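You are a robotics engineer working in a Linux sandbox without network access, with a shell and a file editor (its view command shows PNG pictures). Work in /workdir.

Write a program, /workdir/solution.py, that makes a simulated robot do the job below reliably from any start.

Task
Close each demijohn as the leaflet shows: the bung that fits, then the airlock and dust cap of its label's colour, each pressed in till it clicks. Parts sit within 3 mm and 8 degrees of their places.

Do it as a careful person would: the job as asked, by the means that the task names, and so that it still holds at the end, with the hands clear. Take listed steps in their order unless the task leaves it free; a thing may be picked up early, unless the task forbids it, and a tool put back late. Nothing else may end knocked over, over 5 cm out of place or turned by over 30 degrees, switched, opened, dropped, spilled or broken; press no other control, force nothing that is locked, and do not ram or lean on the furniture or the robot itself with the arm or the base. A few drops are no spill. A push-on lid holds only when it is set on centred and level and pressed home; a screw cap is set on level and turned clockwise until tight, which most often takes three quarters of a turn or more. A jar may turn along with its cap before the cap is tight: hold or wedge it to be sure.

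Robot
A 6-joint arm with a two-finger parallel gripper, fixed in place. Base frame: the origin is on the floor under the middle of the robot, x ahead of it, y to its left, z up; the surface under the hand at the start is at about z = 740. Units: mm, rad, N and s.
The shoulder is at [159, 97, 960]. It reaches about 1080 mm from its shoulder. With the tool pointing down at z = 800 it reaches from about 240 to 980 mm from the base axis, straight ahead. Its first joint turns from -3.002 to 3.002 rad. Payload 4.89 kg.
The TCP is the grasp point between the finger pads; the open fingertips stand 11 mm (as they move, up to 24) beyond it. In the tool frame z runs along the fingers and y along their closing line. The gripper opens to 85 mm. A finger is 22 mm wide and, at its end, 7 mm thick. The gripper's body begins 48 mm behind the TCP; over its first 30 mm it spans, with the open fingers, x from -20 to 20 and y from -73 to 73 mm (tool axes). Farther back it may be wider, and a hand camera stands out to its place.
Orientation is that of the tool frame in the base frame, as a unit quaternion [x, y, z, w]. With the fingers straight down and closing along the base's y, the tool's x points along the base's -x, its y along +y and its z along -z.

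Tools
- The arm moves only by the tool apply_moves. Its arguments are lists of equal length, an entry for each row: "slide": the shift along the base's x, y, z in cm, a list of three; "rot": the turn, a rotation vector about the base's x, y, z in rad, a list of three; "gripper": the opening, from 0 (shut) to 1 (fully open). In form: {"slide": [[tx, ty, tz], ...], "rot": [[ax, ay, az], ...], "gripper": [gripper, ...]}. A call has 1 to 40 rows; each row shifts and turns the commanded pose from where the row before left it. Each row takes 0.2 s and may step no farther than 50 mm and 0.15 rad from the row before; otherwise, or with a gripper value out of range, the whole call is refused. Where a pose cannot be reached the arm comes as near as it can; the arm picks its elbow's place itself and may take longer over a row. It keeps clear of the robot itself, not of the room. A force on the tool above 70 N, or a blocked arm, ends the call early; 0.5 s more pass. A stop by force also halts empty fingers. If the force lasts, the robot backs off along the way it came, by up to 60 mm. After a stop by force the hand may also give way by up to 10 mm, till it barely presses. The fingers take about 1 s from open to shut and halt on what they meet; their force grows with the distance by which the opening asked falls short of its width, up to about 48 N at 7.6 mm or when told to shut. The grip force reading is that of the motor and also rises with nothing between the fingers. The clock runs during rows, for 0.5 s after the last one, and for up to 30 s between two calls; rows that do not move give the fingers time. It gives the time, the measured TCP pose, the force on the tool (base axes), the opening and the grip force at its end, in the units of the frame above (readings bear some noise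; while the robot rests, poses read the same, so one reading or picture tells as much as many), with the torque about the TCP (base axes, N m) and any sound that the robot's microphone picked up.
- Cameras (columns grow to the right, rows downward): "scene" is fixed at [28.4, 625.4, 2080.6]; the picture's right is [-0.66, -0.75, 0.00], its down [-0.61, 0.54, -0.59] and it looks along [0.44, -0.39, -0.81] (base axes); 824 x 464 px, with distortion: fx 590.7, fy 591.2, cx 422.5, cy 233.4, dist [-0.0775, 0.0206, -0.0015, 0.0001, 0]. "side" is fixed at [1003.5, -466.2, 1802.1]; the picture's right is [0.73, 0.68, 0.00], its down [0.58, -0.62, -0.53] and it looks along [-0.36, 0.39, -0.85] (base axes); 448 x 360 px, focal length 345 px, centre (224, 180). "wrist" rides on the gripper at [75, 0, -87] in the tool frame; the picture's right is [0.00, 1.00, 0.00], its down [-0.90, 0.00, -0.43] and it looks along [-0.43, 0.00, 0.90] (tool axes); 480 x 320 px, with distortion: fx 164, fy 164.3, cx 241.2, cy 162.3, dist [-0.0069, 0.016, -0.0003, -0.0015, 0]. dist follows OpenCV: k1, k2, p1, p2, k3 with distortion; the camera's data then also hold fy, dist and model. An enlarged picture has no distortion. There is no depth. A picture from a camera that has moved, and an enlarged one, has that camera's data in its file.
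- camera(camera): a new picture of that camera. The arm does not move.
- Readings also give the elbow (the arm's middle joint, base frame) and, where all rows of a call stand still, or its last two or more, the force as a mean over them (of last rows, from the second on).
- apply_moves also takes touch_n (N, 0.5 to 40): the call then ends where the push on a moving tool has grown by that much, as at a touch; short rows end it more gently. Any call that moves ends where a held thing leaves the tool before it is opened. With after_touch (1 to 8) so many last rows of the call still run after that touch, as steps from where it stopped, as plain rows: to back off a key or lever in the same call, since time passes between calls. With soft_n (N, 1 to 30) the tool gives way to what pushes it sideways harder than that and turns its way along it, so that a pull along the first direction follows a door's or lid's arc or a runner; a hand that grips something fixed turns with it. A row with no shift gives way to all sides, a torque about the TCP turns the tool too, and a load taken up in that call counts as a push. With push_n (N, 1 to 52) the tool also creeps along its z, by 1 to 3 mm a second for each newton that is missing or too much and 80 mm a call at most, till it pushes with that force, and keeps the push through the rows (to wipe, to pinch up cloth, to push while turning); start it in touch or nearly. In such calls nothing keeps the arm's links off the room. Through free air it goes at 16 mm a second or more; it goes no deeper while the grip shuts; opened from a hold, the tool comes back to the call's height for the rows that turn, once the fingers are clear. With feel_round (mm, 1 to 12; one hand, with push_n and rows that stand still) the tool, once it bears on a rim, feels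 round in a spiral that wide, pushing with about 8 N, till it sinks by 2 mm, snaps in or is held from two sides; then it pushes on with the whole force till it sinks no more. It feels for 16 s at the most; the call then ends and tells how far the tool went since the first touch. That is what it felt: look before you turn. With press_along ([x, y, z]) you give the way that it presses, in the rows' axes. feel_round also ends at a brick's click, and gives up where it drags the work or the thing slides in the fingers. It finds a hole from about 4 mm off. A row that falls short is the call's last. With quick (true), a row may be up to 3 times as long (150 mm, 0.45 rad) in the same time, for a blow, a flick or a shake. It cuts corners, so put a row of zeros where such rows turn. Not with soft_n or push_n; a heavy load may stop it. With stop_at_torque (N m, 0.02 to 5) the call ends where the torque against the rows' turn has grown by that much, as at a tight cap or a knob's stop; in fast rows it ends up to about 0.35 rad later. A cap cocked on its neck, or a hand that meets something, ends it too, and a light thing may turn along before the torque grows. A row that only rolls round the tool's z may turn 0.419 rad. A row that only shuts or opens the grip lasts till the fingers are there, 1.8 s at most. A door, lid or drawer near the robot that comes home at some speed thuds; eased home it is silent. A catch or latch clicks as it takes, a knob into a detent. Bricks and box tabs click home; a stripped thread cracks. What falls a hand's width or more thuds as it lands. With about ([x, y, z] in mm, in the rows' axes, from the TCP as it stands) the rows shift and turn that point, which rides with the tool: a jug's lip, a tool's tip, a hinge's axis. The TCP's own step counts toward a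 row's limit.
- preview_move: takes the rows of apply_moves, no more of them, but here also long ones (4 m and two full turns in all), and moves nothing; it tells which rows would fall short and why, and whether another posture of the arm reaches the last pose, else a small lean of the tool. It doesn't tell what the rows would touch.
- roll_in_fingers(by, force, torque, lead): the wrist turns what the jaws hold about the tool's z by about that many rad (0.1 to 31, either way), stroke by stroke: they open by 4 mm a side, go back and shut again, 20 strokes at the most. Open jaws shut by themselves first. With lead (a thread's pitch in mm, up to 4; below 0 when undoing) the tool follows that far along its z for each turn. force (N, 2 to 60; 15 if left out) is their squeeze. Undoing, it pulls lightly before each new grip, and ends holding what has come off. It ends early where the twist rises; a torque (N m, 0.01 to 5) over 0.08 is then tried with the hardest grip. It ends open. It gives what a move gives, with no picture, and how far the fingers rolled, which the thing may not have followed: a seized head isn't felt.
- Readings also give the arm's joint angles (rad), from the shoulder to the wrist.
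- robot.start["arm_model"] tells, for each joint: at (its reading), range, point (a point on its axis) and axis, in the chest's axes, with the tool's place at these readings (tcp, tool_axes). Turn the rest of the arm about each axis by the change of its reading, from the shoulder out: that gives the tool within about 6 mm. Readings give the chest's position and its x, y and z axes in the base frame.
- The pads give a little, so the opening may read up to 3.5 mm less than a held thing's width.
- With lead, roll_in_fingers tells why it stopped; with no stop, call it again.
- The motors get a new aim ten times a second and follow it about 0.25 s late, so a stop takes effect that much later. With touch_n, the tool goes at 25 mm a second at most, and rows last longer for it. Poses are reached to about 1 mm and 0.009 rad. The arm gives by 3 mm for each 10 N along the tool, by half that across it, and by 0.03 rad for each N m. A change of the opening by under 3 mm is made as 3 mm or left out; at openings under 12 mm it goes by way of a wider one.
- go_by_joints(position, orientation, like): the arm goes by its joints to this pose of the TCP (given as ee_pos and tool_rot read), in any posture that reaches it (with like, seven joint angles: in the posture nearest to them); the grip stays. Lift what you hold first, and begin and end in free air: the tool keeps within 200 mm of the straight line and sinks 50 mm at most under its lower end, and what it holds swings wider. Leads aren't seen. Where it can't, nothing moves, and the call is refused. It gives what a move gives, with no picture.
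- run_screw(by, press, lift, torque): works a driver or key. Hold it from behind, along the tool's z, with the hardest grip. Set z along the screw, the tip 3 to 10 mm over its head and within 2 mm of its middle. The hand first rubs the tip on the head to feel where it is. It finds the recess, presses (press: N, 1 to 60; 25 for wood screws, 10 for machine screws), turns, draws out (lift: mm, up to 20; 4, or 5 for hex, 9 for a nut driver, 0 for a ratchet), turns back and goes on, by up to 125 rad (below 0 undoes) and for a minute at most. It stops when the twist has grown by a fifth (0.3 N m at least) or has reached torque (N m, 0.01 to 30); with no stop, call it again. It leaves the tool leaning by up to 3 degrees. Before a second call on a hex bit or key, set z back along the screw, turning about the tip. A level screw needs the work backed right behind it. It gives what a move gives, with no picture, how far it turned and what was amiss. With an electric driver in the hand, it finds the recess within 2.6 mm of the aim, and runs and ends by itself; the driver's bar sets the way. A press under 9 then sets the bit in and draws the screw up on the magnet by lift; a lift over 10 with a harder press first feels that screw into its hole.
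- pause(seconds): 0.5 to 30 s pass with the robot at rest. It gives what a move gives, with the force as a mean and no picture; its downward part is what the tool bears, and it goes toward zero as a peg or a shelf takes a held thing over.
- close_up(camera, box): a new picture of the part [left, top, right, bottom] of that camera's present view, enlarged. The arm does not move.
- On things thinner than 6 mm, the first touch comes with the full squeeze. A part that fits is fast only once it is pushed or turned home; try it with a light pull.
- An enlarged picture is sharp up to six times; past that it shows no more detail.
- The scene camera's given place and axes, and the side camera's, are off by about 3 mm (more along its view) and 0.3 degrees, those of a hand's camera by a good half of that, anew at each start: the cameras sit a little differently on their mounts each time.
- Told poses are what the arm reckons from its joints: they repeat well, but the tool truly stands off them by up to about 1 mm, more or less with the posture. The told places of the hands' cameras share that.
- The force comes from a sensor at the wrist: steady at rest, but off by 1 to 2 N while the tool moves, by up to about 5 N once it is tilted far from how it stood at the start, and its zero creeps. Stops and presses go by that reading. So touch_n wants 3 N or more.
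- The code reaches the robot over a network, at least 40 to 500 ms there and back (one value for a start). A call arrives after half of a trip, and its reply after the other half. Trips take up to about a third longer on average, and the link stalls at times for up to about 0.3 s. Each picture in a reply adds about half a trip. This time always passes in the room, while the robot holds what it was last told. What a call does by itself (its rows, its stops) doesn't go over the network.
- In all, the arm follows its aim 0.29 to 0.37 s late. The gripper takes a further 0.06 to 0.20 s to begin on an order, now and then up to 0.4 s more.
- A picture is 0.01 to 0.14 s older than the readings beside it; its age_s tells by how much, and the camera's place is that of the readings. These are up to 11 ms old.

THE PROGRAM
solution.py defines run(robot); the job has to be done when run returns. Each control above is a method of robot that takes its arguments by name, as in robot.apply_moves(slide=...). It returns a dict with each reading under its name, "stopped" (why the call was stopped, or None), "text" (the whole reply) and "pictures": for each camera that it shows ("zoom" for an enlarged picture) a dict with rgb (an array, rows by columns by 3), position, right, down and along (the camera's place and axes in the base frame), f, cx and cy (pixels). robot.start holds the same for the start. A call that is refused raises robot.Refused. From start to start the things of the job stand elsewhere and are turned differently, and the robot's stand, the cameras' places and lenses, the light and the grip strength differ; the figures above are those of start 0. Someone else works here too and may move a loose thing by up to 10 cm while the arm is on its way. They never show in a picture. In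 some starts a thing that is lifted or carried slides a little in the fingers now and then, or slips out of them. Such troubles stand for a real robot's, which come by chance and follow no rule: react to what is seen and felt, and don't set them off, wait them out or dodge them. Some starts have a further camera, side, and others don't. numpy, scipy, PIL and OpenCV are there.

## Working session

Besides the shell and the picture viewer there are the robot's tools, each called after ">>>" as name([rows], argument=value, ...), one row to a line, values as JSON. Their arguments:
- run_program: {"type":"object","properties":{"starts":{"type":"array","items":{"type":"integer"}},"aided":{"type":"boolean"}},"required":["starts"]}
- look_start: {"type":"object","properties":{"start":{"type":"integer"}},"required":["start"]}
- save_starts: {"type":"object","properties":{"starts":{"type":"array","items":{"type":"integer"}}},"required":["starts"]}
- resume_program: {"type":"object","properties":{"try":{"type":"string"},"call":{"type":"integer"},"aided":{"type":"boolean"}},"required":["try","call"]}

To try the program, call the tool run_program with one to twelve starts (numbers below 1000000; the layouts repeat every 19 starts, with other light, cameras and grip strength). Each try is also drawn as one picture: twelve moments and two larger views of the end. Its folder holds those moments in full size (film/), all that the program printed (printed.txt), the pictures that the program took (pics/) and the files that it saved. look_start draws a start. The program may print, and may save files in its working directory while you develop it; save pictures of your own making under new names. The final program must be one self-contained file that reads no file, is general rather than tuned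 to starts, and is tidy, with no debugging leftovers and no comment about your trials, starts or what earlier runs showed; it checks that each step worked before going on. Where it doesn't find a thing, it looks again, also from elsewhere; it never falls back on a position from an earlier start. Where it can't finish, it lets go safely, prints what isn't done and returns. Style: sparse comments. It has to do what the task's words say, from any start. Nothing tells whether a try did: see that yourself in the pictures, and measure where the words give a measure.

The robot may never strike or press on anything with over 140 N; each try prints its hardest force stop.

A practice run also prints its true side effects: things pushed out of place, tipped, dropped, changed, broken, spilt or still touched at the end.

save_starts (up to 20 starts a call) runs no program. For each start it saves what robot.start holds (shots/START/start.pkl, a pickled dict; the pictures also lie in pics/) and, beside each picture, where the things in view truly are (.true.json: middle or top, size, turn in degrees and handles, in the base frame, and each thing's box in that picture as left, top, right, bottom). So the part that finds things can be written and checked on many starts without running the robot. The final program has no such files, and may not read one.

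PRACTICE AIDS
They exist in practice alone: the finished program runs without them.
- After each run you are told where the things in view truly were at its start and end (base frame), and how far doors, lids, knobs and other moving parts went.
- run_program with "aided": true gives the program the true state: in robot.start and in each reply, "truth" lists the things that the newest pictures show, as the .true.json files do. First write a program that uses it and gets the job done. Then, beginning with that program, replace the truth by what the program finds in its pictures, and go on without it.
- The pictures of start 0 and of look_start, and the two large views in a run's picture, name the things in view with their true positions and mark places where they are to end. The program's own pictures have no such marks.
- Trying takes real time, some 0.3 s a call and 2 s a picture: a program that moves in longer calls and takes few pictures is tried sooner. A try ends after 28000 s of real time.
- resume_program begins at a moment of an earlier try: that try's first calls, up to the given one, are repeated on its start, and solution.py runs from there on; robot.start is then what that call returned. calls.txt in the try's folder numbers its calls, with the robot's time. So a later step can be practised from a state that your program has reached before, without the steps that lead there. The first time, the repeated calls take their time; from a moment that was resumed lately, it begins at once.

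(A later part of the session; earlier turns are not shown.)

```bash
cd /workdir && ls dev && wc -l dev/*.py && cat dev/build.sh && cat dev/ed.py && cat dev/a_geom.py
```

```text
a_geom.py
b_arm.py
build.sh
c_room.py
col.pkl
d_vision.py
e1.py
e2.py
e3.py
e_job.py
ed.py
frames.pkl
last_solution.py
lg.sh
lint.py
m1.py
m2.py
mont.py
old2_d_vision.py
old2_e_job.py
old_e_job.py
old_z_aided.py
show.py
t3.py
t_all.py
t_b1.py
t_c1.py
t_c2.py
t_c3.py
t_cap.py
t_col.py
t_col2.py
t_col3.py
t_col4.py
t_col5.py
t_common.py
t_d1.py
t_f1.py
t_far.py
t_g1.py
t_g2.py
t_g3.py
t_h1.py
t_hold.py
t_i1.py
t_k1.py
t_links.py
t_map.py
t_mouth.py
t_n1.py
t_n2.py
t_over.py
t_over2.py
t_plan.py
t_plan2.py
t_plan3.py
t_r1.py
t_r2.py
t_r3.py
t_route.py
t_route2.py
t_s1.py
t_s2.py
t_s3.py
t_tell.py
t_v1.py
t_v2.py
t_v3.py
t_v4.py
t_v5.py
t_y.py
t_y2.py
x_lib.py
z_aided.py
z_spy.py
   202 dev/a_geom.py
   156 dev/b_arm.py
   307 dev/c_room.py
   358 dev/d_vision.py
    19 dev/e1.py
    39 dev/e2.py
    62 dev/e3.py
   565 dev/e_job.py
     2 dev/ed.py
  1439 dev/last_solution.py
    24 dev/lint.py
    10 dev/m1.py
    46 dev/m2.py
    13 dev/mont.py
   357 dev/old2_d_vision.py
   558 dev/old2_e_job.py
   247 dev/old_e_job.py
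    88 dev/old_z_aided.py
    17 dev/show.py
    12 dev/t3.py
    16 dev/t_all.py
    20 dev/t_b1.py
    10 dev/t_c1.py
    44 dev/t_c2.py
    16 dev/t_c3.py
    23 dev/t_cap.py
     9 dev/t_col.py
    32 dev/t_col2.py
    15 dev/t_col3.py
    14 dev/t_col4.py
    21 dev/t_col5.py
    48 dev/t_common.py
     7 dev/t_d1.py
    14 dev/t_f1.py
    12 dev/t_far.py
    19 dev/t_g1.py
    14 dev/t_g2.py
    21 dev/t_g3.py
    16 dev/t_h1.py
    24 dev/t_hold.py
    17 dev/t_i1.py
    10 dev/t_k1.py
    18 dev/t_links.py
    20 dev/t_map.py
    20 dev/t_mouth.py
    10 dev/t_n1.py
    24 dev/t_n2.py
    17 dev/t_over.py
    27 dev/t_over2.py
    35 dev/t_plan.py
    12 dev/t_plan2.py
    13 dev/t_plan3.py
    26 dev/t_r1.py
     9 dev/t_r2.py
    13 dev/t_r3.py
    21 dev/t_route.py
    28 dev/t_route2.py
    18 dev/t_s1.py
    18 dev/t_s2.py
    14 dev/t_s3.py
    22 dev/t_tell.py
    12 dev/t_v1.py
     7 dev/t_v2.py
    15 dev/t_v3.py
    28 dev/t_v4.py
     9 dev/t_v5.py
    17 dev/t_y.py
    22 dev/t_y2.py
    55 dev/x_lib.py
    88 dev/z_aided.py
    84 dev/z_spy.py
  5645 total
#!/bin/bash
cd /workdir/dev
if [ "$1" = final ]; then cat a_geom.py b_arm.py c_room.py d_vision.py e_job.py | grep -v 'self\.log(' > ../solution.py
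else cat a_geom.py b_arm.py c_room.py d_vision.py e_job.py z_spy.py > ../solution.py; fi
python3 -c "import ast;ast.parse(open('/workdir/solution.py').read())"; wc -l ../solution.py
def sub(f,a,b):
    s=open('/workdir/dev/'+f).read(); assert s.count(a)==1,(f,s.count(a),a); open('/workdir/dev/'+f,'w').write(s.replace(a,b))
"""Close three demijohns: first the bungs, then the airlocks, then the dust caps.

Lengths are in mm. Every part is a solid of revolution; its pose is its middle and its axis,
which points from the end that goes in first to the top.
"""
import contextlib
import itertools
from dataclasses import dataclass, field

import cv2
import numpy as np
from scipy import ndimage
from scipy.spatial.transform import Rotation

RANDOM = np.random.default_rng(0)
UP = np.array([0.0, 0.0, 1.0])
TOOL_DOWN = np.diag([-1.0, 1.0, -1.0])
FULL_GAP = 85.0
FINGER_HALF_WIDTH = 11.0
FINGER_THICKNESS = 7.0
PLAY = 14.0                         # by which the fingers open wider than what they take
LINK_RADIUS = 50.0                  # of the forearm and the wrist, with a margin
MAST = np.array([-81.0, -170.0])    # the post on the robot's own stand
MAST_KEEP_OFF = 50.0
TABLE_Z = 740.0
NECK_HEIGHT = 196.0
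NECK_PITCH = 125.0
NECK_BORES = (16.3, 13.5, 10.9)     # radii
BODY_RADIUS = 55.5
LABEL_BELOW_RIM = 96.0
CRATE_HALF = np.array([195.0, 70.0])
CRATE_HEIGHT = 78.0
CRATE_END_HEIGHT = 93.0
BLOCK_HALF = np.array([100.0, 30.0])
BLOCK_HEIGHT = 24.0
BLOCK_PITCH = 70.0
LEAFLET_SIZE = np.array([424.0, 305.0])
LEAFLET_LEAN = np.radians(29.5)
BUNG_LEAN = np.radians(16)          # of a bung that lies on the rims of both its head and its plug
STACK_HEIGHTS = {"bung": 15.0, "airlock": 65.0, "cap": 70.0}    # over the rim, in the order of fitting
WOOD_SATURATION = 0.48
COLOURS = {  # hue in degrees, saturation, least value
    "wood": ((24, 46), (0.3, 0.76), 0.22),
    "green": ((85, 170), (0.24, 1), 0.15),
    "glass": ((50, 170), (0.1, 0.7), 0.1),
    "red": ((-15, 11), (0.55, 1), 0.15),
    "yellow": ((41, 62), (0.66, 1), 0.3),
    "deep yellow": ((35, 62), (0.8, 1), 0.35),
    "pale yellow": ((48, 58), (0.48, 1), 0.8),
    "blue": ((200, 250), (0.3, 1), 0.15),
    "orange": ((8, 26), (0.64, 1), 0.2),
    "white": ((0, 360), (0, 0.25), 0.42),
    "tan": ((26, 47), (0.3, 0.8), 0.2),
}


class Trouble(Exception):
    """A step did not work; the caller may try it again."""


class Lost(Trouble):
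    """A part is nowhere to be seen."""


class Shape:
    """A solid of revolution, given by its cross-section as (station along the axis, radius) corners."""

    CELL = 0.25

    def __init__(self, corners, colour):
        self.corners, self.colour = np.array(corners, float), colour
        self.half, self.radius = np.abs(self.corners).max(0)
        self.size = np.hypot(self.half, self.radius)
        self.section = np.zeros((2 * int(self.half / self.CELL) + 9, int(self.radius / self.CELL) + 5), np.uint8)
        cv2.fillPoly(self.section, [self.cells(*self.corners.T)[::-1].T.copy()], 1)
        self.core = cv2.erode(self.section, np.ones((5, 5)))

    def cells(self, station, radius):
        rows, columns = self.section.shape
        return np.array([np.clip(station / self.CELL + rows / 2, 0, rows - 1),
                         np.clip(radius / self.CELL + 0.5, 0, columns - 1)], np.int32)

    def depth(self, axis):
        """How far its lowest point lies below its middle."""
        return (self.corners @ [-axis[2], np.hypot(axis[0], axis[1])]).max()

    def covers(self, points, axis, section):
        """Which points, given from the middle, lie in the solid."""
        station = points @ axis
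        radius = np.sqrt(np.maximum((points * points).sum(-1) - station ** 2, 0))
        return section[tuple(self.cells(station, radius))] > 0

    def edges(self, axis, eye):
        """Points on the rims and the outline that an eye sees, with their directions; all from the middle."""
        first, second = across(axis)
        bearing, off_axis = np.arctan2(eye @ second, eye @ first), np.hypot(eye @ first, eye @ second)
        points, tangents = [], []

        def spoke(angle):
            return np.multiply.outer(np.cos(angle), first) + np.multiply.outer(np.sin(angle), second)

        for (s, r), (next_s, next_r) in zip(self.corners, np.roll(self.corners, -1, 0)):
            angles = np.linspace(0, 2 * np.pi, int(14 * np.sqrt(r)), endpoint=False)
            points.append(s * axis + r * spoke(angles))
            tangents.append(spoke(angles + np.pi / 2))
            if next_s - s > 3:
                cosine = (r + (next_r - r) / (next_s - s) * (eye @ axis - s)) / max(off_axis, 1e-6)
                for angle in bearing + np.array([-1, 1]) * np.arccos(cosine) if abs(cosine) < 1 else ():
                    a, b = s * axis + r * spoke(angle), next_s * axis + next_r * spoke(angle)
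                    points.append(np.linspace(a, b, int((next_s - s) / 1.2) + 2)[1:-1])
                    tangents.append(np.tile(unit(b - a), (len(points[-1]), 1)))
        points, tangents = np.vstack(points), np.vstack(tangents)
        sight = points[:, None] + np.geomspace(0.8, 2 * self.size, 30)[:, None] * unit(eye - points)[:, None]
        seen = ~self.covers(sight, axis, self.core).any(1)
        return points[seen], tangents[seen]


@dataclass(eq=False)
class Part:
    name: str
    kind: str
    shape: Shape
    grip_at: float      # station where the pads take it
    bare_to: float      # the fingers have to stay above this station while it goes in
    sinks: float        # how far its lower end goes below the rim that takes it
    soft: bool = False
    telltale: tuple = None      # station and radius of a ring that shows only when it stands upside down
    centre: np.ndarray = None
    axis: np.ndarray = None
    last_seen: np.ndarray = None
    shunned: list = field(default_factory=list)     # hand orientations with which a grasp failed
    mistaken: list = field(default_factory=list)    # places where it seemed to be and was not
    blocked: bool = False       # no grasp was found for it since it was last held
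    doubted: bool = False       # it was put down because it wasn't clear how it sat in the fingers
    clicks_before: int = 0
    inserted: bool = False
    home: bool = False

    def __post_init__(self):
        self.half, self.radius, self.colour = self.shape.half, self.shape.radius, self.shape.colour


def make_parts():
    parts = []
    for name, colour, head, plug in (("rubber", "orange", 19.75, 16.2), ("cork", "tan", 17.1, 13.5),
                                     ("silicone", "white", 14.45, 11.0)):
        corners = ((-15, 4.4), (-15, plug - 1.3), (-12.5, plug), (0, plug), (0, head), (15, head), (15, 6), (13.3, 4.4))
        parts.append(Part(f"{name} bung", "bung", Shape(corners, colour), 8, -5, 15, name != "cork", corners[1]))
    for colour in ("red", "yellow", "blue"):
        corners = ((-35, 0), (-35, 3), (-33, 3.8), (-15, 3.8), (-15, 9.5), (-7, 16), (35, 16), (35, 14.8), (34.9, 0))
        parts.append(Part(f"{colour} airlock", "airlock", Shape(corners, colour), 15, -10, 20))
        corners = ((-5.7, 16.3), (-7, 17.7), (-7, 18.9), (6.25, 18.9), (7, 18.4), (7, 0), (2, 0), (2, 16.3))
        parts.append(Part(f"{colour} dust cap", "cap", Shape(corners, colour), 3, -30, 9, False, corners[0]))
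    return parts


def make_lips():
    """The rims of the three necks, the widest first."""
    return [Shape(((-2.5, bore), (-2.5, bore + 7.4), (0, bore + 6.1), (0, bore + 2)), "lip") for bore in NECK_BORES]


def length(v):
    return np.linalg.norm(v, axis=-1)


def unit(v):
    v = np.asarray(v, float)
    return v / np.maximum(length(v), 1e-9)[..., None]


def turn(vector):
    return Rotation.from_rotvec(vector).as_matrix()


def heading(angle):
    angle = np.asarray(angle, float)
    return np.stack([np.cos(angle), np.sin(angle), 0 * angle], -1)


def across(axis):
    """Two unit vectors square to the axis; the first one is level."""
    first = unit(np.cross(UP, axis)) if abs(axis[2]) < 0.999 else np.array([1.0, 0.0, 0.0])
    second = unit(np.cross(axis, first))
    return np.cross(second, axis), second


def swing(a, b):
    """The smallest turn that takes direction a to direction b."""
    return Rotation.align_vectors([b], [a])[0].as_matrix()


def grid(middle, half, cell):
    """Points of a level square round a middle."""
    steps = np.arange(-half, half + cell / 2, cell)
    return middle + np.stack(np.meshgrid(steps, steps, [0.0], indexing="ij"), -1)[:, :, 0]


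def tip_depth(gap):
    """How far the fingertips stand beyond the TCP at this opening."""
    return np.sqrt(57.0 ** 2 - (gap / 2 - 5.5) ** 2) - 32.7
```

```bash
cd /workdir && cat dev/b_arm.py && cat dev/c_room.py
```

```text
class Kinematics:
    """Closed-form model of the arm, in the posture that it starts in (elbow up)."""

    def __init__(self, start):
        model = start["arm_model"]
        point = np.array(model["point"], float)
        side, wrist_axis, tool_axis = (np.array(model["axis"][i]) for i in (1, 5, 6))

        def in_plane(v):
            return length(v - (v @ side) * side)

        self.base = point[0] + start["chest position"]
        self.upper = in_plane(point[3] - point[1])
        self.fore = in_plane(point[4] - point[3])
        self.offsets = [(point[i] - point[0]) @ side for i in (1, 4, 5)]
        self.wrist = abs((point[6] - point[5]) @ wrist_axis)
        self.hand = (np.array(model["tcp"]) - point[5]) @ tool_axis
        self.limits = np.delete(np.array(model["range"], float), 2, axis=0) + [0.06, -0.06]
        self.limits[2, 0] = 0.18
        self.limits[4] = [0.4, 2.52]

    def inverse(self, p, R):
        """Joint angles for tool poses, and how far inside the limits they are (negative: out of reach)."""
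        x, z = R[..., 0], R[..., 2]
        w = p - self.base - self.hand * z
        reach = np.maximum(np.hypot(w[..., 0], w[..., 1]), self.offsets[2] + 1)
        q1 = np.arctan2(w[..., 1], w[..., 0]) - np.arcsin(self.offsets[2] / reach)
        out, side = heading(q1), heading(q1 + np.pi / 2)
        q5 = np.arccos(np.clip((z * side).sum(-1), -1, 1))
        pitch = np.arctan2(-(z * out).sum(-1), -z[..., 2])
        link = np.cos(pitch)[..., None] * out - np.sin(pitch)[..., None] * UP
        q6 = np.arctan2((R[..., 1] * link).sum(-1), -(x * link).sum(-1))
        w = w - self.wrist * link
        r, h = (w * out).sum(-1), w[..., 2]
        bend = (r * r + h * h - self.upper ** 2 - self.fore ** 2) / (2 * self.upper * self.fore)
        q3 = np.arccos(np.clip(bend, -1, 1))
        q2 = np.arctan2(r, h) - np.arctan2(self.fore * np.sin(q3), self.upper + self.fore * np.cos(q3))
        q = np.stack(np.broadcast_arrays(q1, q2, q3, q2 + q3 - pitch, q5, q6), -1)
        return q, np.minimum(q - self.limits[:, 0], self.limits[:, 1] - q).min(-1)

    def forward(self, q):
        """Tool poses, and the ends of the forearm and of the wrist's links."""
        q2, q3, q4, q5, q6 = (q[..., i, None] for i in range(1, 6))
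        out, side = heading(q[..., 0]), heading(q[..., 0] + np.pi / 2)

        def leaning(angle):
            return np.sin(angle) * out + np.cos(angle) * UP

        elbow = self.base + self.upper * leaning(q2) + self.offsets[1] * side
        wrist1 = elbow + self.fore * leaning(q2 + q3)
        wrist2 = wrist1 + (self.offsets[2] - self.offsets[1]) * side
        link = leaning(q2 + q3 - q4 + np.pi / 2)
        z = side * np.cos(q5) - leaning(q2 + q3 - q4) * np.sin(q5)
        x = -link * np.cos(q6) - np.cross(z, link) * np.sin(q6)
        wrist3 = wrist2 + self.wrist * link
        links = ((elbow, wrist1 + 30 * leaning(q2 + q3), 23), (wrist1 - 22 * side, wrist2, 7),
                 (wrist2 - 22 * link, wrist3, 6))
        return wrist3 + self.hand * z, np.stack([x, np.cross(z, x), z], -1), links

    def balls(self, q, gap, load=()):
        """The arm, the hand and its load as balls: their middles and radii."""
        p, R, links = self.forward(q)
        tip = tip_depth(gap)
        hand = [(0, 0, -z, 41) for z in np.linspace(108, self.hand + 22, 7)]
        hand += [(0, 0, -72, 24), (80, 0, -99, 24), (55, 0, -120, 15), (-38, 0, -105, 27), (-38, 0, -130, 27), *load]
        for s in (-1, 1):
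            hand += [(x, s * (gap / 2 + 3.5), tip - z, 5.5) for x in (-6.5, 6.5) for z in (4, 14, 24)]
            hand += [(0, s * (gap / 2 + 10), tip - 36, 14), (0, s * (gap * 0.4 + 20), tip - 58, 21),
                     (0, s * 46, -80, 24)]
        hand = np.array(hand, float)
        middles = [p[..., None, :] + hand[:, :3] @ np.swapaxes(R, -1, -2)]
        for a, b, count in links:
            middles.append(a[..., None, :] + np.linspace(0, 1, count)[:, None] * (b - a)[..., None, :])
        middles = np.concatenate(middles, -2)
        return middles, np.r_[hand[:, 3], np.full(middles.shape[-2] - len(hand), LINK_RADIUS)]


class Arm:
    """Moves the robot and keeps its latest readings."""

    def __init__(self, robot, kinematics):
        self.robot, self.model = robot, kinematics
        self.opening = FULL_GAP
        self.clicks = 0
        self.note(robot.start)

    def note(self, reply):
        self.p = np.array(reply["ee_pos"], float)
        self.R = Rotation.from_quat(reply["tool_rot"]).as_matrix()
        self.force = np.array(reply.get("mean force", reply["force"]), float)
        self.gap, self.squeeze = reply["finger_gap"], reply["finger_force"]
        self.stopped = reply["stopped"]
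        self.clicks += any(word in str(reply.get("heard", "")) for word in ("snap", "click"))

    @property
    def joints(self):
        return self.model.inverse(self.p, self.R)[0]

    def rows(self, slides, turns, **options):
        """Make these steps and come to rest; False if something stopped the move."""
        slides = np.vstack([slides, np.zeros((2, 3))]) / 10
        turns = np.vstack([turns, np.zeros((2, 3))])
        for i in range(0, len(slides), 40):
            chunk = slides[i:i + 40].tolist()
            self.note(self.robot.apply_moves(slide=chunk, rot=turns[i:i + 40].tolist(),
                                             gripper=[self.opening / FULL_GAP] * len(chunk), **options))
            if self.stopped:
                return False
        return True

    def stay(self, **options):
        self.rows(np.zeros(3), np.zeros(3), **options)

    def follow(self, waypoints):
        """Go through joint waypoints, easing in and out at each."""
        path = [waypoints[0][None]]
        for a, b in zip(waypoints, waypoints[1:]):
            p, R, _ = self.model.forward(np.linspace(a, b, 20))
            angle = (Rotation.from_matrix(R[1:]) * Rotation.from_matrix(R[:-1]).inv()).magnitude()
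            longest = max(length(np.diff(p, axis=0)).max() / 42, angle.max() / 0.13) * 19
            if longest > 0.005:
                count = int(longest) + 3
                speed = np.r_[np.minimum(1, np.minimum(np.arange(count) + 1, count - np.arange(count)) / 2.5), 0.4]
                path.append(a + (np.cumsum(speed) / speed.sum())[:, None] * (b - a))
        p, R, _ = self.model.forward(np.vstack(path))
        if len(p) < 2:
            return
        R = Rotation.from_matrix(R)
        if not self.rows(np.diff(p, axis=0), (R[1:] * R[:-1].inv()).as_rotvec()):
            raise Trouble(f"the move was stopped ({self.stopped})")
        if length(self.p - p[-1]) > 8:
            raise Trouble("the arm fell short of its aim")

    def line(self, p, R=None, step=20, **options):
        """Go straight to a pose; False if something stopped the move."""
        spin = Rotation.from_matrix((self.R if R is None else R) @ self.R.T).as_rotvec()
        count = int(max(length(p - self.p) / step, length(spin) / 0.08)) + 1
        return self.rows(np.tile((p - self.p) / count, (count, 1)), np.tile(spin / count, (count, 1)), **options)

    def reach(self, p, R=None, within=1.5):
        """Go straight to a pose and correct till the hand is that near."""
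        for _ in range(4):
            if not self.line(p, R):
                raise Trouble(f"the move was stopped ({self.stopped})")
            if length(self.p - p) < within:
                return
            R = None
        if length(self.p - p) > 5:
            raise Trouble("the arm fell short of its aim")

    def fingers(self, opening):
        if opening != self.opening:
            self.opening = opening
            self.stay()


@dataclass(eq=False)
class Demijohn:
    rim: np.ndarray     # middle of the neck's top
    lip: Shape = None
    colour: str = ""
    fitted: list = field(default_factory=list)

    @property
    def stack(self):
        """The height of what has been put on it."""
        return sum(2 * part.half - part.sinks for part in self.fitted)

    @property
    def top(self):
        return self.rim + self.stack * UP


def outside(excess):
    """Distance to a solid, from how far a point lies beyond each of its bounds; negative within it."""
    return length(np.maximum(excess, 0)) + np.minimum(excess.max(-1), 0)


def to_box(points, centre, along, half, height):
    """Distance to a box that stands on the table."""
    d = points - centre
    flat = np.stack([d @ along, d @ np.cross(UP, along)], -1)
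    return outside(np.concatenate([np.abs(flat) - half, d[..., 2:] - height], -1))


def to_cylinder(points, centre, axis, radius, half):
    d = points - centre
    station = d @ axis
    off_axis = np.sqrt(np.maximum((d * d).sum(-1) - station ** 2, 0))
    return outside(np.stack([off_axis - radius, np.abs(station) - half], -1))


def to_leaflet(points, foot, along):
    """Distance to the wedge that the leaflet and its stand fill."""
    d = points - foot
    back, up = d @ np.cross(along, UP), d[..., 2]
    sine, cosine, (width, height) = np.sin(LEAFLET_LEAN), np.cos(LEAFLET_LEAN), LEAFLET_SIZE
    side = np.max([up * sine - back * cosine, up - height * cosine, back - height * sine - 20], 0)
    return outside(np.stack([np.abs(d @ along) - width / 2, side], -1))


class Room:
    """What is known to stand on the table."""

    CELL = 10.0
    HALF = 900.0

    def __init__(self, parts):
        self.parts = parts
        self.table = TABLE_Z
        self.jars = []
        self.crate = None       # middle on the table, long direction
        self.block = None
        self.leaflet = None
        self.to_unknown = None  # maps round the crate: distance to other tall things, and to the table's edge
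        self.to_edge = None
        self.least_stack = 0.0  # for planning ahead: height that is taken to stand on each neck

    def on_map(self, image, points):
        cells = ((points - self.crate[0])[..., :2] + self.HALF) / self.CELL
        return ndimage.map_coordinates(image, cells.reshape(-1, 2).T, order=1, mode="nearest").reshape(cells.shape[:-1])

    @property
    def back(self):
        """The level direction across the crate that leads away from the robot."""
        back = np.cross(self.crate[1], UP)
        return back * np.sign(back @ self.crate[0])

    def chart(self, views):
        """Map the bare table; what hides it from all views is taken for a tall thing or a wall."""
        floor = grid(self.crate[0], self.HALF, self.CELL)
        seen = np.any([view.shows(view.project(floor)) for view in views], 0)
        wood = np.any([ndimage.binary_opening(view.sample(view.mask("wood"), floor) > 0.5, iterations=2)
                       for view in views], 0)
        self.to_unknown = None
        bare = ndimage.binary_closing(wood | (self.distance(floor, loose=False) < 30), np.ones((7, 7)))
        regions = ndimage.label(bare)[0]
        bare = regions == regions[len(floor) // 2, len(floor) // 2]
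        unknown = seen & ~bare & (ndimage.binary_fill_holes(bare) | ((floor - self.crate[0]) @ self.back > 0))
        self.to_edge = ndimage.distance_transform_edt(bare) * self.CELL
        self.to_unknown = ndimage.distance_transform_edt(~unknown) * self.CELL - 10 if unknown.any() else None

    def over_crate(self, points):
        return to_box(points, *self.crate, CRATE_HALF, 1000) < 25

    def hazard(self, points):
        """How bad it is to carry a part here: high up, over or behind the demijohns, near the table's edge."""
        height = np.maximum(points[..., 2] - self.table, 0) / 100
        behind = np.clip((points - self.crate[0]) @ self.back / 60, 0, 1)
        edge = np.clip(1 - self.on_map(self.to_edge, points) / 160, 0, 1)
        return 1 + height * (1 + 3 * np.maximum(self.over_crate(points), behind) + 4 * edge)

    def hides(self, eye, point):
        """Whether a fixed thing is in the line of sight."""
        return self.distance(np.linspace(point, eye, 120), loose=False).min() < 0

    def distance(self, points, skip=None, loose=True):
        """Distance from points to the nearest thing, the table's top left aside."""
        best = np.minimum(length(points[..., :2] - MAST) - MAST_KEEP_OFF, 300.0)
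        if self.to_unknown is not None:
            above = np.maximum(points[..., 2] - self.table - 300, 0)
            best = np.minimum(best, np.hypot(self.on_map(self.to_unknown, points), above))
        if self.leaflet is not None:
            best = np.minimum(best, to_leaflet(points, *self.leaflet) - 3)
        if self.crate is not None:
            middle, along = self.crate
            best = np.minimum(best, to_box(points, middle, along, CRATE_HALF, CRATE_HEIGHT))
            for end in middle + np.outer([-1, 1], along) * (CRATE_HALF[0] - 6):
                best = np.minimum(best, to_box(points, end, along, (6, CRATE_HALF[1]), CRATE_END_HEIGHT))
        if self.block is not None and loose:
            best = np.minimum(best, to_box(points, *self.block, BLOCK_HALF, BLOCK_HEIGHT))
        for jar in self.jars:
            r = length((points - jar.rim)[..., :2])
            z = points[..., 2] - jar.rim[2]
            best = np.minimum(best, np.maximum(np.maximum(r - 57, z + 20), (r + z - 5) * 0.707))
            if jar is not skip:
                half = max(jar.stack, self.least_stack) / 2
                best = np.minimum(best, to_cylinder(points, jar.rim + (half - 15) * UP, UP, 22, half + 15))
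        for part in self.parts if loose else ():
            if part is not skip and part.centre is not None:
                best = np.minimum(best, to_cylinder(points, part.centre, part.axis, part.radius, part.half))
        return best

    def clearance(self, balls, skip=None):
        """Smallest distance from the balls to anything; fingertips and load may come down to the table."""
        middles, radii = balls
        gaps = self.distance(middles, skip) - radii
        over = np.where(radii > 20, middles[..., 2] - radii - self.table, np.inf)
        return np.minimum(gaps, over).min(-1)


@dataclass
class Hold:
    """A part's pose in the tool frame, and its width between the pads."""
    centre: np.ndarray
    axis: np.ndarray
    width: float

    @property
    def gap(self):
        return self.width + PLAY

    @property
    def by_ends(self):
        return abs(self.axis[1]) > 0.7

    def balls(self, part):
        stations = np.linspace(-1, 1, 5) * max(part.half - 8, 0)
        return [(*(self.centre + s * self.axis), min(part.radius + 1, 20)) for s in stations]


class Planner:
    """Chooses grasps, hand poses and paths that are in reach and clear of things."""

    def __init__(self, kinematics, room):
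        self.arm, self.room = kinematics, room

    def rate(self, p, R, offsets, gap, skip=None):
        """Joints, clearance and reach margin of poses, the worst over some offsets from each."""
        q, margin = self.arm.inverse(p[:, None] + offsets, R[:, None])
        margin = margin.min(1)
        clear = np.full(len(p), -1.0)
        usable = margin > 0
        if usable.any():
            clear[usable] = self.room.clearance(self.arm.balls(q[usable], gap), skip).min(1)
        return q[:, 0], clear, margin

    @staticmethod
    def penalty(clear, margin):
        cost = 12 / np.maximum(clear, 0.1) + 3 * np.maximum(0.25 - margin, 0)
        return np.where((clear > 3) & (margin > 0), cost, np.inf)

    def tips_clear(self, p, R, gap):
        corner = FINGER_HALF_WIDTH * abs(R[2, 0]) + (gap / 2 + FINGER_THICKNESS) * abs(R[2, 1])
        return p[2] + tip_depth(gap - 14) * R[2, 2] - corner > self.room.table - 1

    @staticmethod
    def approaches(part):
        """Hand orientations that fit a part, their slants from its axis, and which of them take it by its ends."""
        first, second = across(part.axis)
        lying = abs(part.axis[2]) < 0.7
        rolls = -90 * np.sign(second[2]) + np.arange(-48, 49, 6) if lying else np.arange(0, 360, 10)
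        slants = np.r_[np.arange(0, 181, 5), [-90] if lying else []]
        roll, slant, flip = (a.reshape(-1, 1) for a in np.meshgrid(np.radians(rolls), np.radians(slants), (1, -1)))
        by_ends, slant = slant < 0, np.abs(slant)
        side = np.cos(roll) * first + np.sin(roll) * second
        z = np.sin(slant) * side - np.cos(slant) * part.axis
        y = flip * np.where(by_ends, part.axis, np.cross(part.axis, side))
        usable = (z[:, 2] < -0.65) & (np.abs(y[:, 2]) < 0.51)
        return np.stack([np.cross(y, z), y, z], -1)[usable], slant[usable, 0], by_ends[usable, 0]

    def grasps(self, part):
        """Ways to take the part, best first: (cost, position, orientation, hold)."""
        R, slant, by_ends = self.approaches(part)
        width = 2 * np.where(by_ends, part.half, part.radius)
        rise = np.abs(R[:, 2])
        inverted = part.axis[2] < -0.7
        grip = part.centre + np.where(by_ends, 0, part.half - 14 if inverted else part.grip_at)[:, None] * part.axis
        low = grip[:, 2] - FINGER_HALF_WIDTH * rise[:, 0] - ((width + PLAY) / 2 + FINGER_THICKNESS) * rise[:, 1]
        beyond = np.minimum((low - self.room.table - 2.5) / rise[:, 2], 15)
        bare = (part.grip_at - part.bare_to - FINGER_HALF_WIDTH * np.sin(slant)) / np.maximum(np.cos(slant), 0.01)
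        beyond = np.minimum(beyond, bare)
        cost = np.arccos(np.minimum(rise[:, 2], 1)) * (1.5 if abs(part.axis[2]) > 0.7 else 0.3)
        cost += 4 * rise[:, 1] + 0.1 * np.maximum(7 - beyond, 0) + 2.5 * by_ends
        if inverted:    # only a leaning hand can lay it on its side
            cost += 3 * (rise[:, 2] > 0.72)
        for failed in part.shunned:
            cost += 7.5 * np.maximum(np.einsum("nij,ij->n", R, failed) - 2.6, 0)
        found = []
        for aside in (0, -5, 5):    # off the pads' middle only where nothing else fits
            p = grip + (beyond - tip_depth(width))[:, None] * R[:, :, 2] + aside * R[:, :, 0]
            for span in np.unique(width):
                chosen = np.flatnonzero((beyond > 2.5) & (width == span))
                offsets = -np.array([0, 25, 55])[None, :, None] * R[chosen, None, :, 2]
                q, clear, margin = self.rate(p[chosen], R[chosen], offsets, span + PLAY, part)
                total = cost[chosen] + self.penalty(clear, margin) + 0.1 * np.abs(q[:, 5]) + 0.1 * abs(aside)
                found += [(value, p[i], R[i], Hold(R[i].T @ (part.centre - p[i]), R[i].T @ part.axis, span))
                          for value, i in zip(total, chosen) if np.isfinite(value)]
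            if found and not aside:
                break
        return sorted(found, key=lambda grasp: grasp[0])

    @staticmethod
    def look_offset(R):
        """A level step aside that shows the camera both the held part and what lies below it."""
        return -unit((R[..., 0] + R[..., 2]) * [1, 1, 0]) * np.where(R[..., 2, 2:] < -0.8, 40, 25)

    def puts(self, hold, centre, axis, skip=None, near=None, look=False):
        """The best hand pose that brings the held part to this place and direction: (cost, p, R)."""
        R = turn(np.radians(np.arange(0, 360, 10))[:, None] * axis) @ swing(hold.axis, axis)
        p = centre - R @ hold.centre
        offsets = [0 * p, 0 * p + 35 * UP, -45 * R[:, :, 2]] + [46 * UP + self.look_offset(R)] * look
        q, clear, margin = self.rate(p, R, np.stack(offsets, 1), hold.gap, skip)
        cost = self.penalty(clear, margin) + 0.3 * np.abs(q[:, 4] - np.pi / 2) + 0.1 * np.abs(q[:, 5])
        if near is not None:
            cost = cost + 0.15 * np.abs(q - near).max(1)
        best = np.argmin(cost)
        return cost[best], p[best], R[best]

    def exits(self, q, loaded):
        """Short ways from a pose into free air, as TCP places; of each list the first that is clear will do."""
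        p, R, _ = self.arm.forward(q)
        inward = -unit((p - self.arm.base) * [1, 1, 0])
        for back, rise in itertools.product((0, 70), (50, 110, 170, 240, 320)):
            out = p - back * R[:, 2]
            yield [[out] * (back > 0) + [out + rise * UP + pull * inward] for pull in (0, 50, 110, 180)]
        if loaded and self.room.over_crate(p):
            (crate, along), back = self.room.crate, self.room.back
            for side, height in itertools.product((-1, 1), (105, 150, 210)):
                beside = [p + (side * off - (p - crate) @ back) * back for off in (130, 170, 220)]
                ways = [[point, np.r_[point[:2], self.room.table + height]] for point in beside]
                yield ways
                for corner in (-270, 270) if side < 0 else ():
                    yield [[high, low, low + (corner - (p - crate) @ along) * along] for high, low in ways]

    def effort(self, chain, loaded):
        """The length of a way; with a load it counts more where a fall would do more harm."""
        if len(chain) < 2:
            return 0.0
        p = self.arm.forward(np.vstack([np.linspace(a, b, 12) for a, b in zip(chain, chain[1:])]))[0]
        weight = self.room.hazard((p[1:] + p[:-1]) / 2) if loaded else 1.0
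        return (length(np.diff(p, axis=0)) * weight).sum() + 20 * len(chain)

    def route(self, start, goal, gap, load=(), skip=None):
        """Joint waypoints from start to goal, round or over what is in the way."""
        loaded = len(load) > 0

        def leg(a, b):
            steps = int(np.abs(b - a).max() / 0.025) + 2
            return self.room.clearance(self.arm.balls(np.linspace(a, b, steps), gap, load), skip)

        def chains(q):
            own, R = leg(q, q)[0], self.arm.forward(q)[1]
            found = [[q]]
            for ways in self.exits(q, loaded):
                for way in ways:
                    joints, margin = self.arm.inverse(np.array(way), R)
                    chain = [q, *joints]
                    if margin.min() > -0.02 and min(leg(a, b).min() for a, b in zip(chain, joints)) > min(own - 3, 12):
                        found.append(chain)
                        break
            return found, own

        (outs, own_start), (ins, own_goal) = chains(start), chains(goal)
        routes = []
        for out, into in itertools.product(outs, ins):
            reshaped = np.r_[out[-1][0], into[-1][1:]]      # from here on only the first joint turns
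            for middle in [[], [reshaped]][:1 + loaded]:
                routes.append((out + middle + into[::-1], [out[-1], *middle, into[-1]]))
        best, best_clear = None, 4.0
        for route, unchecked in sorted(routes, key=lambda candidate: self.effort(candidate[0], loaded)):
            clear = np.concatenate([leg(a, b) for a, b in zip(unchecked, unchecked[1:])])
            ramp = 5.0 * np.arange(len(clear))
            first, last = min(own_start, clear[0]) - 2, min(own_goal, clear[-1]) - 2
            if (clear >= np.minimum(30, np.minimum(first + ramp, last + ramp[::-1]))).all():
                return route
            if clear.min() > best_clear:
                best, best_clear = route, clear.min()
        if best is None:
            raise Trouble("there is no clear way for the arm")
        return best
```

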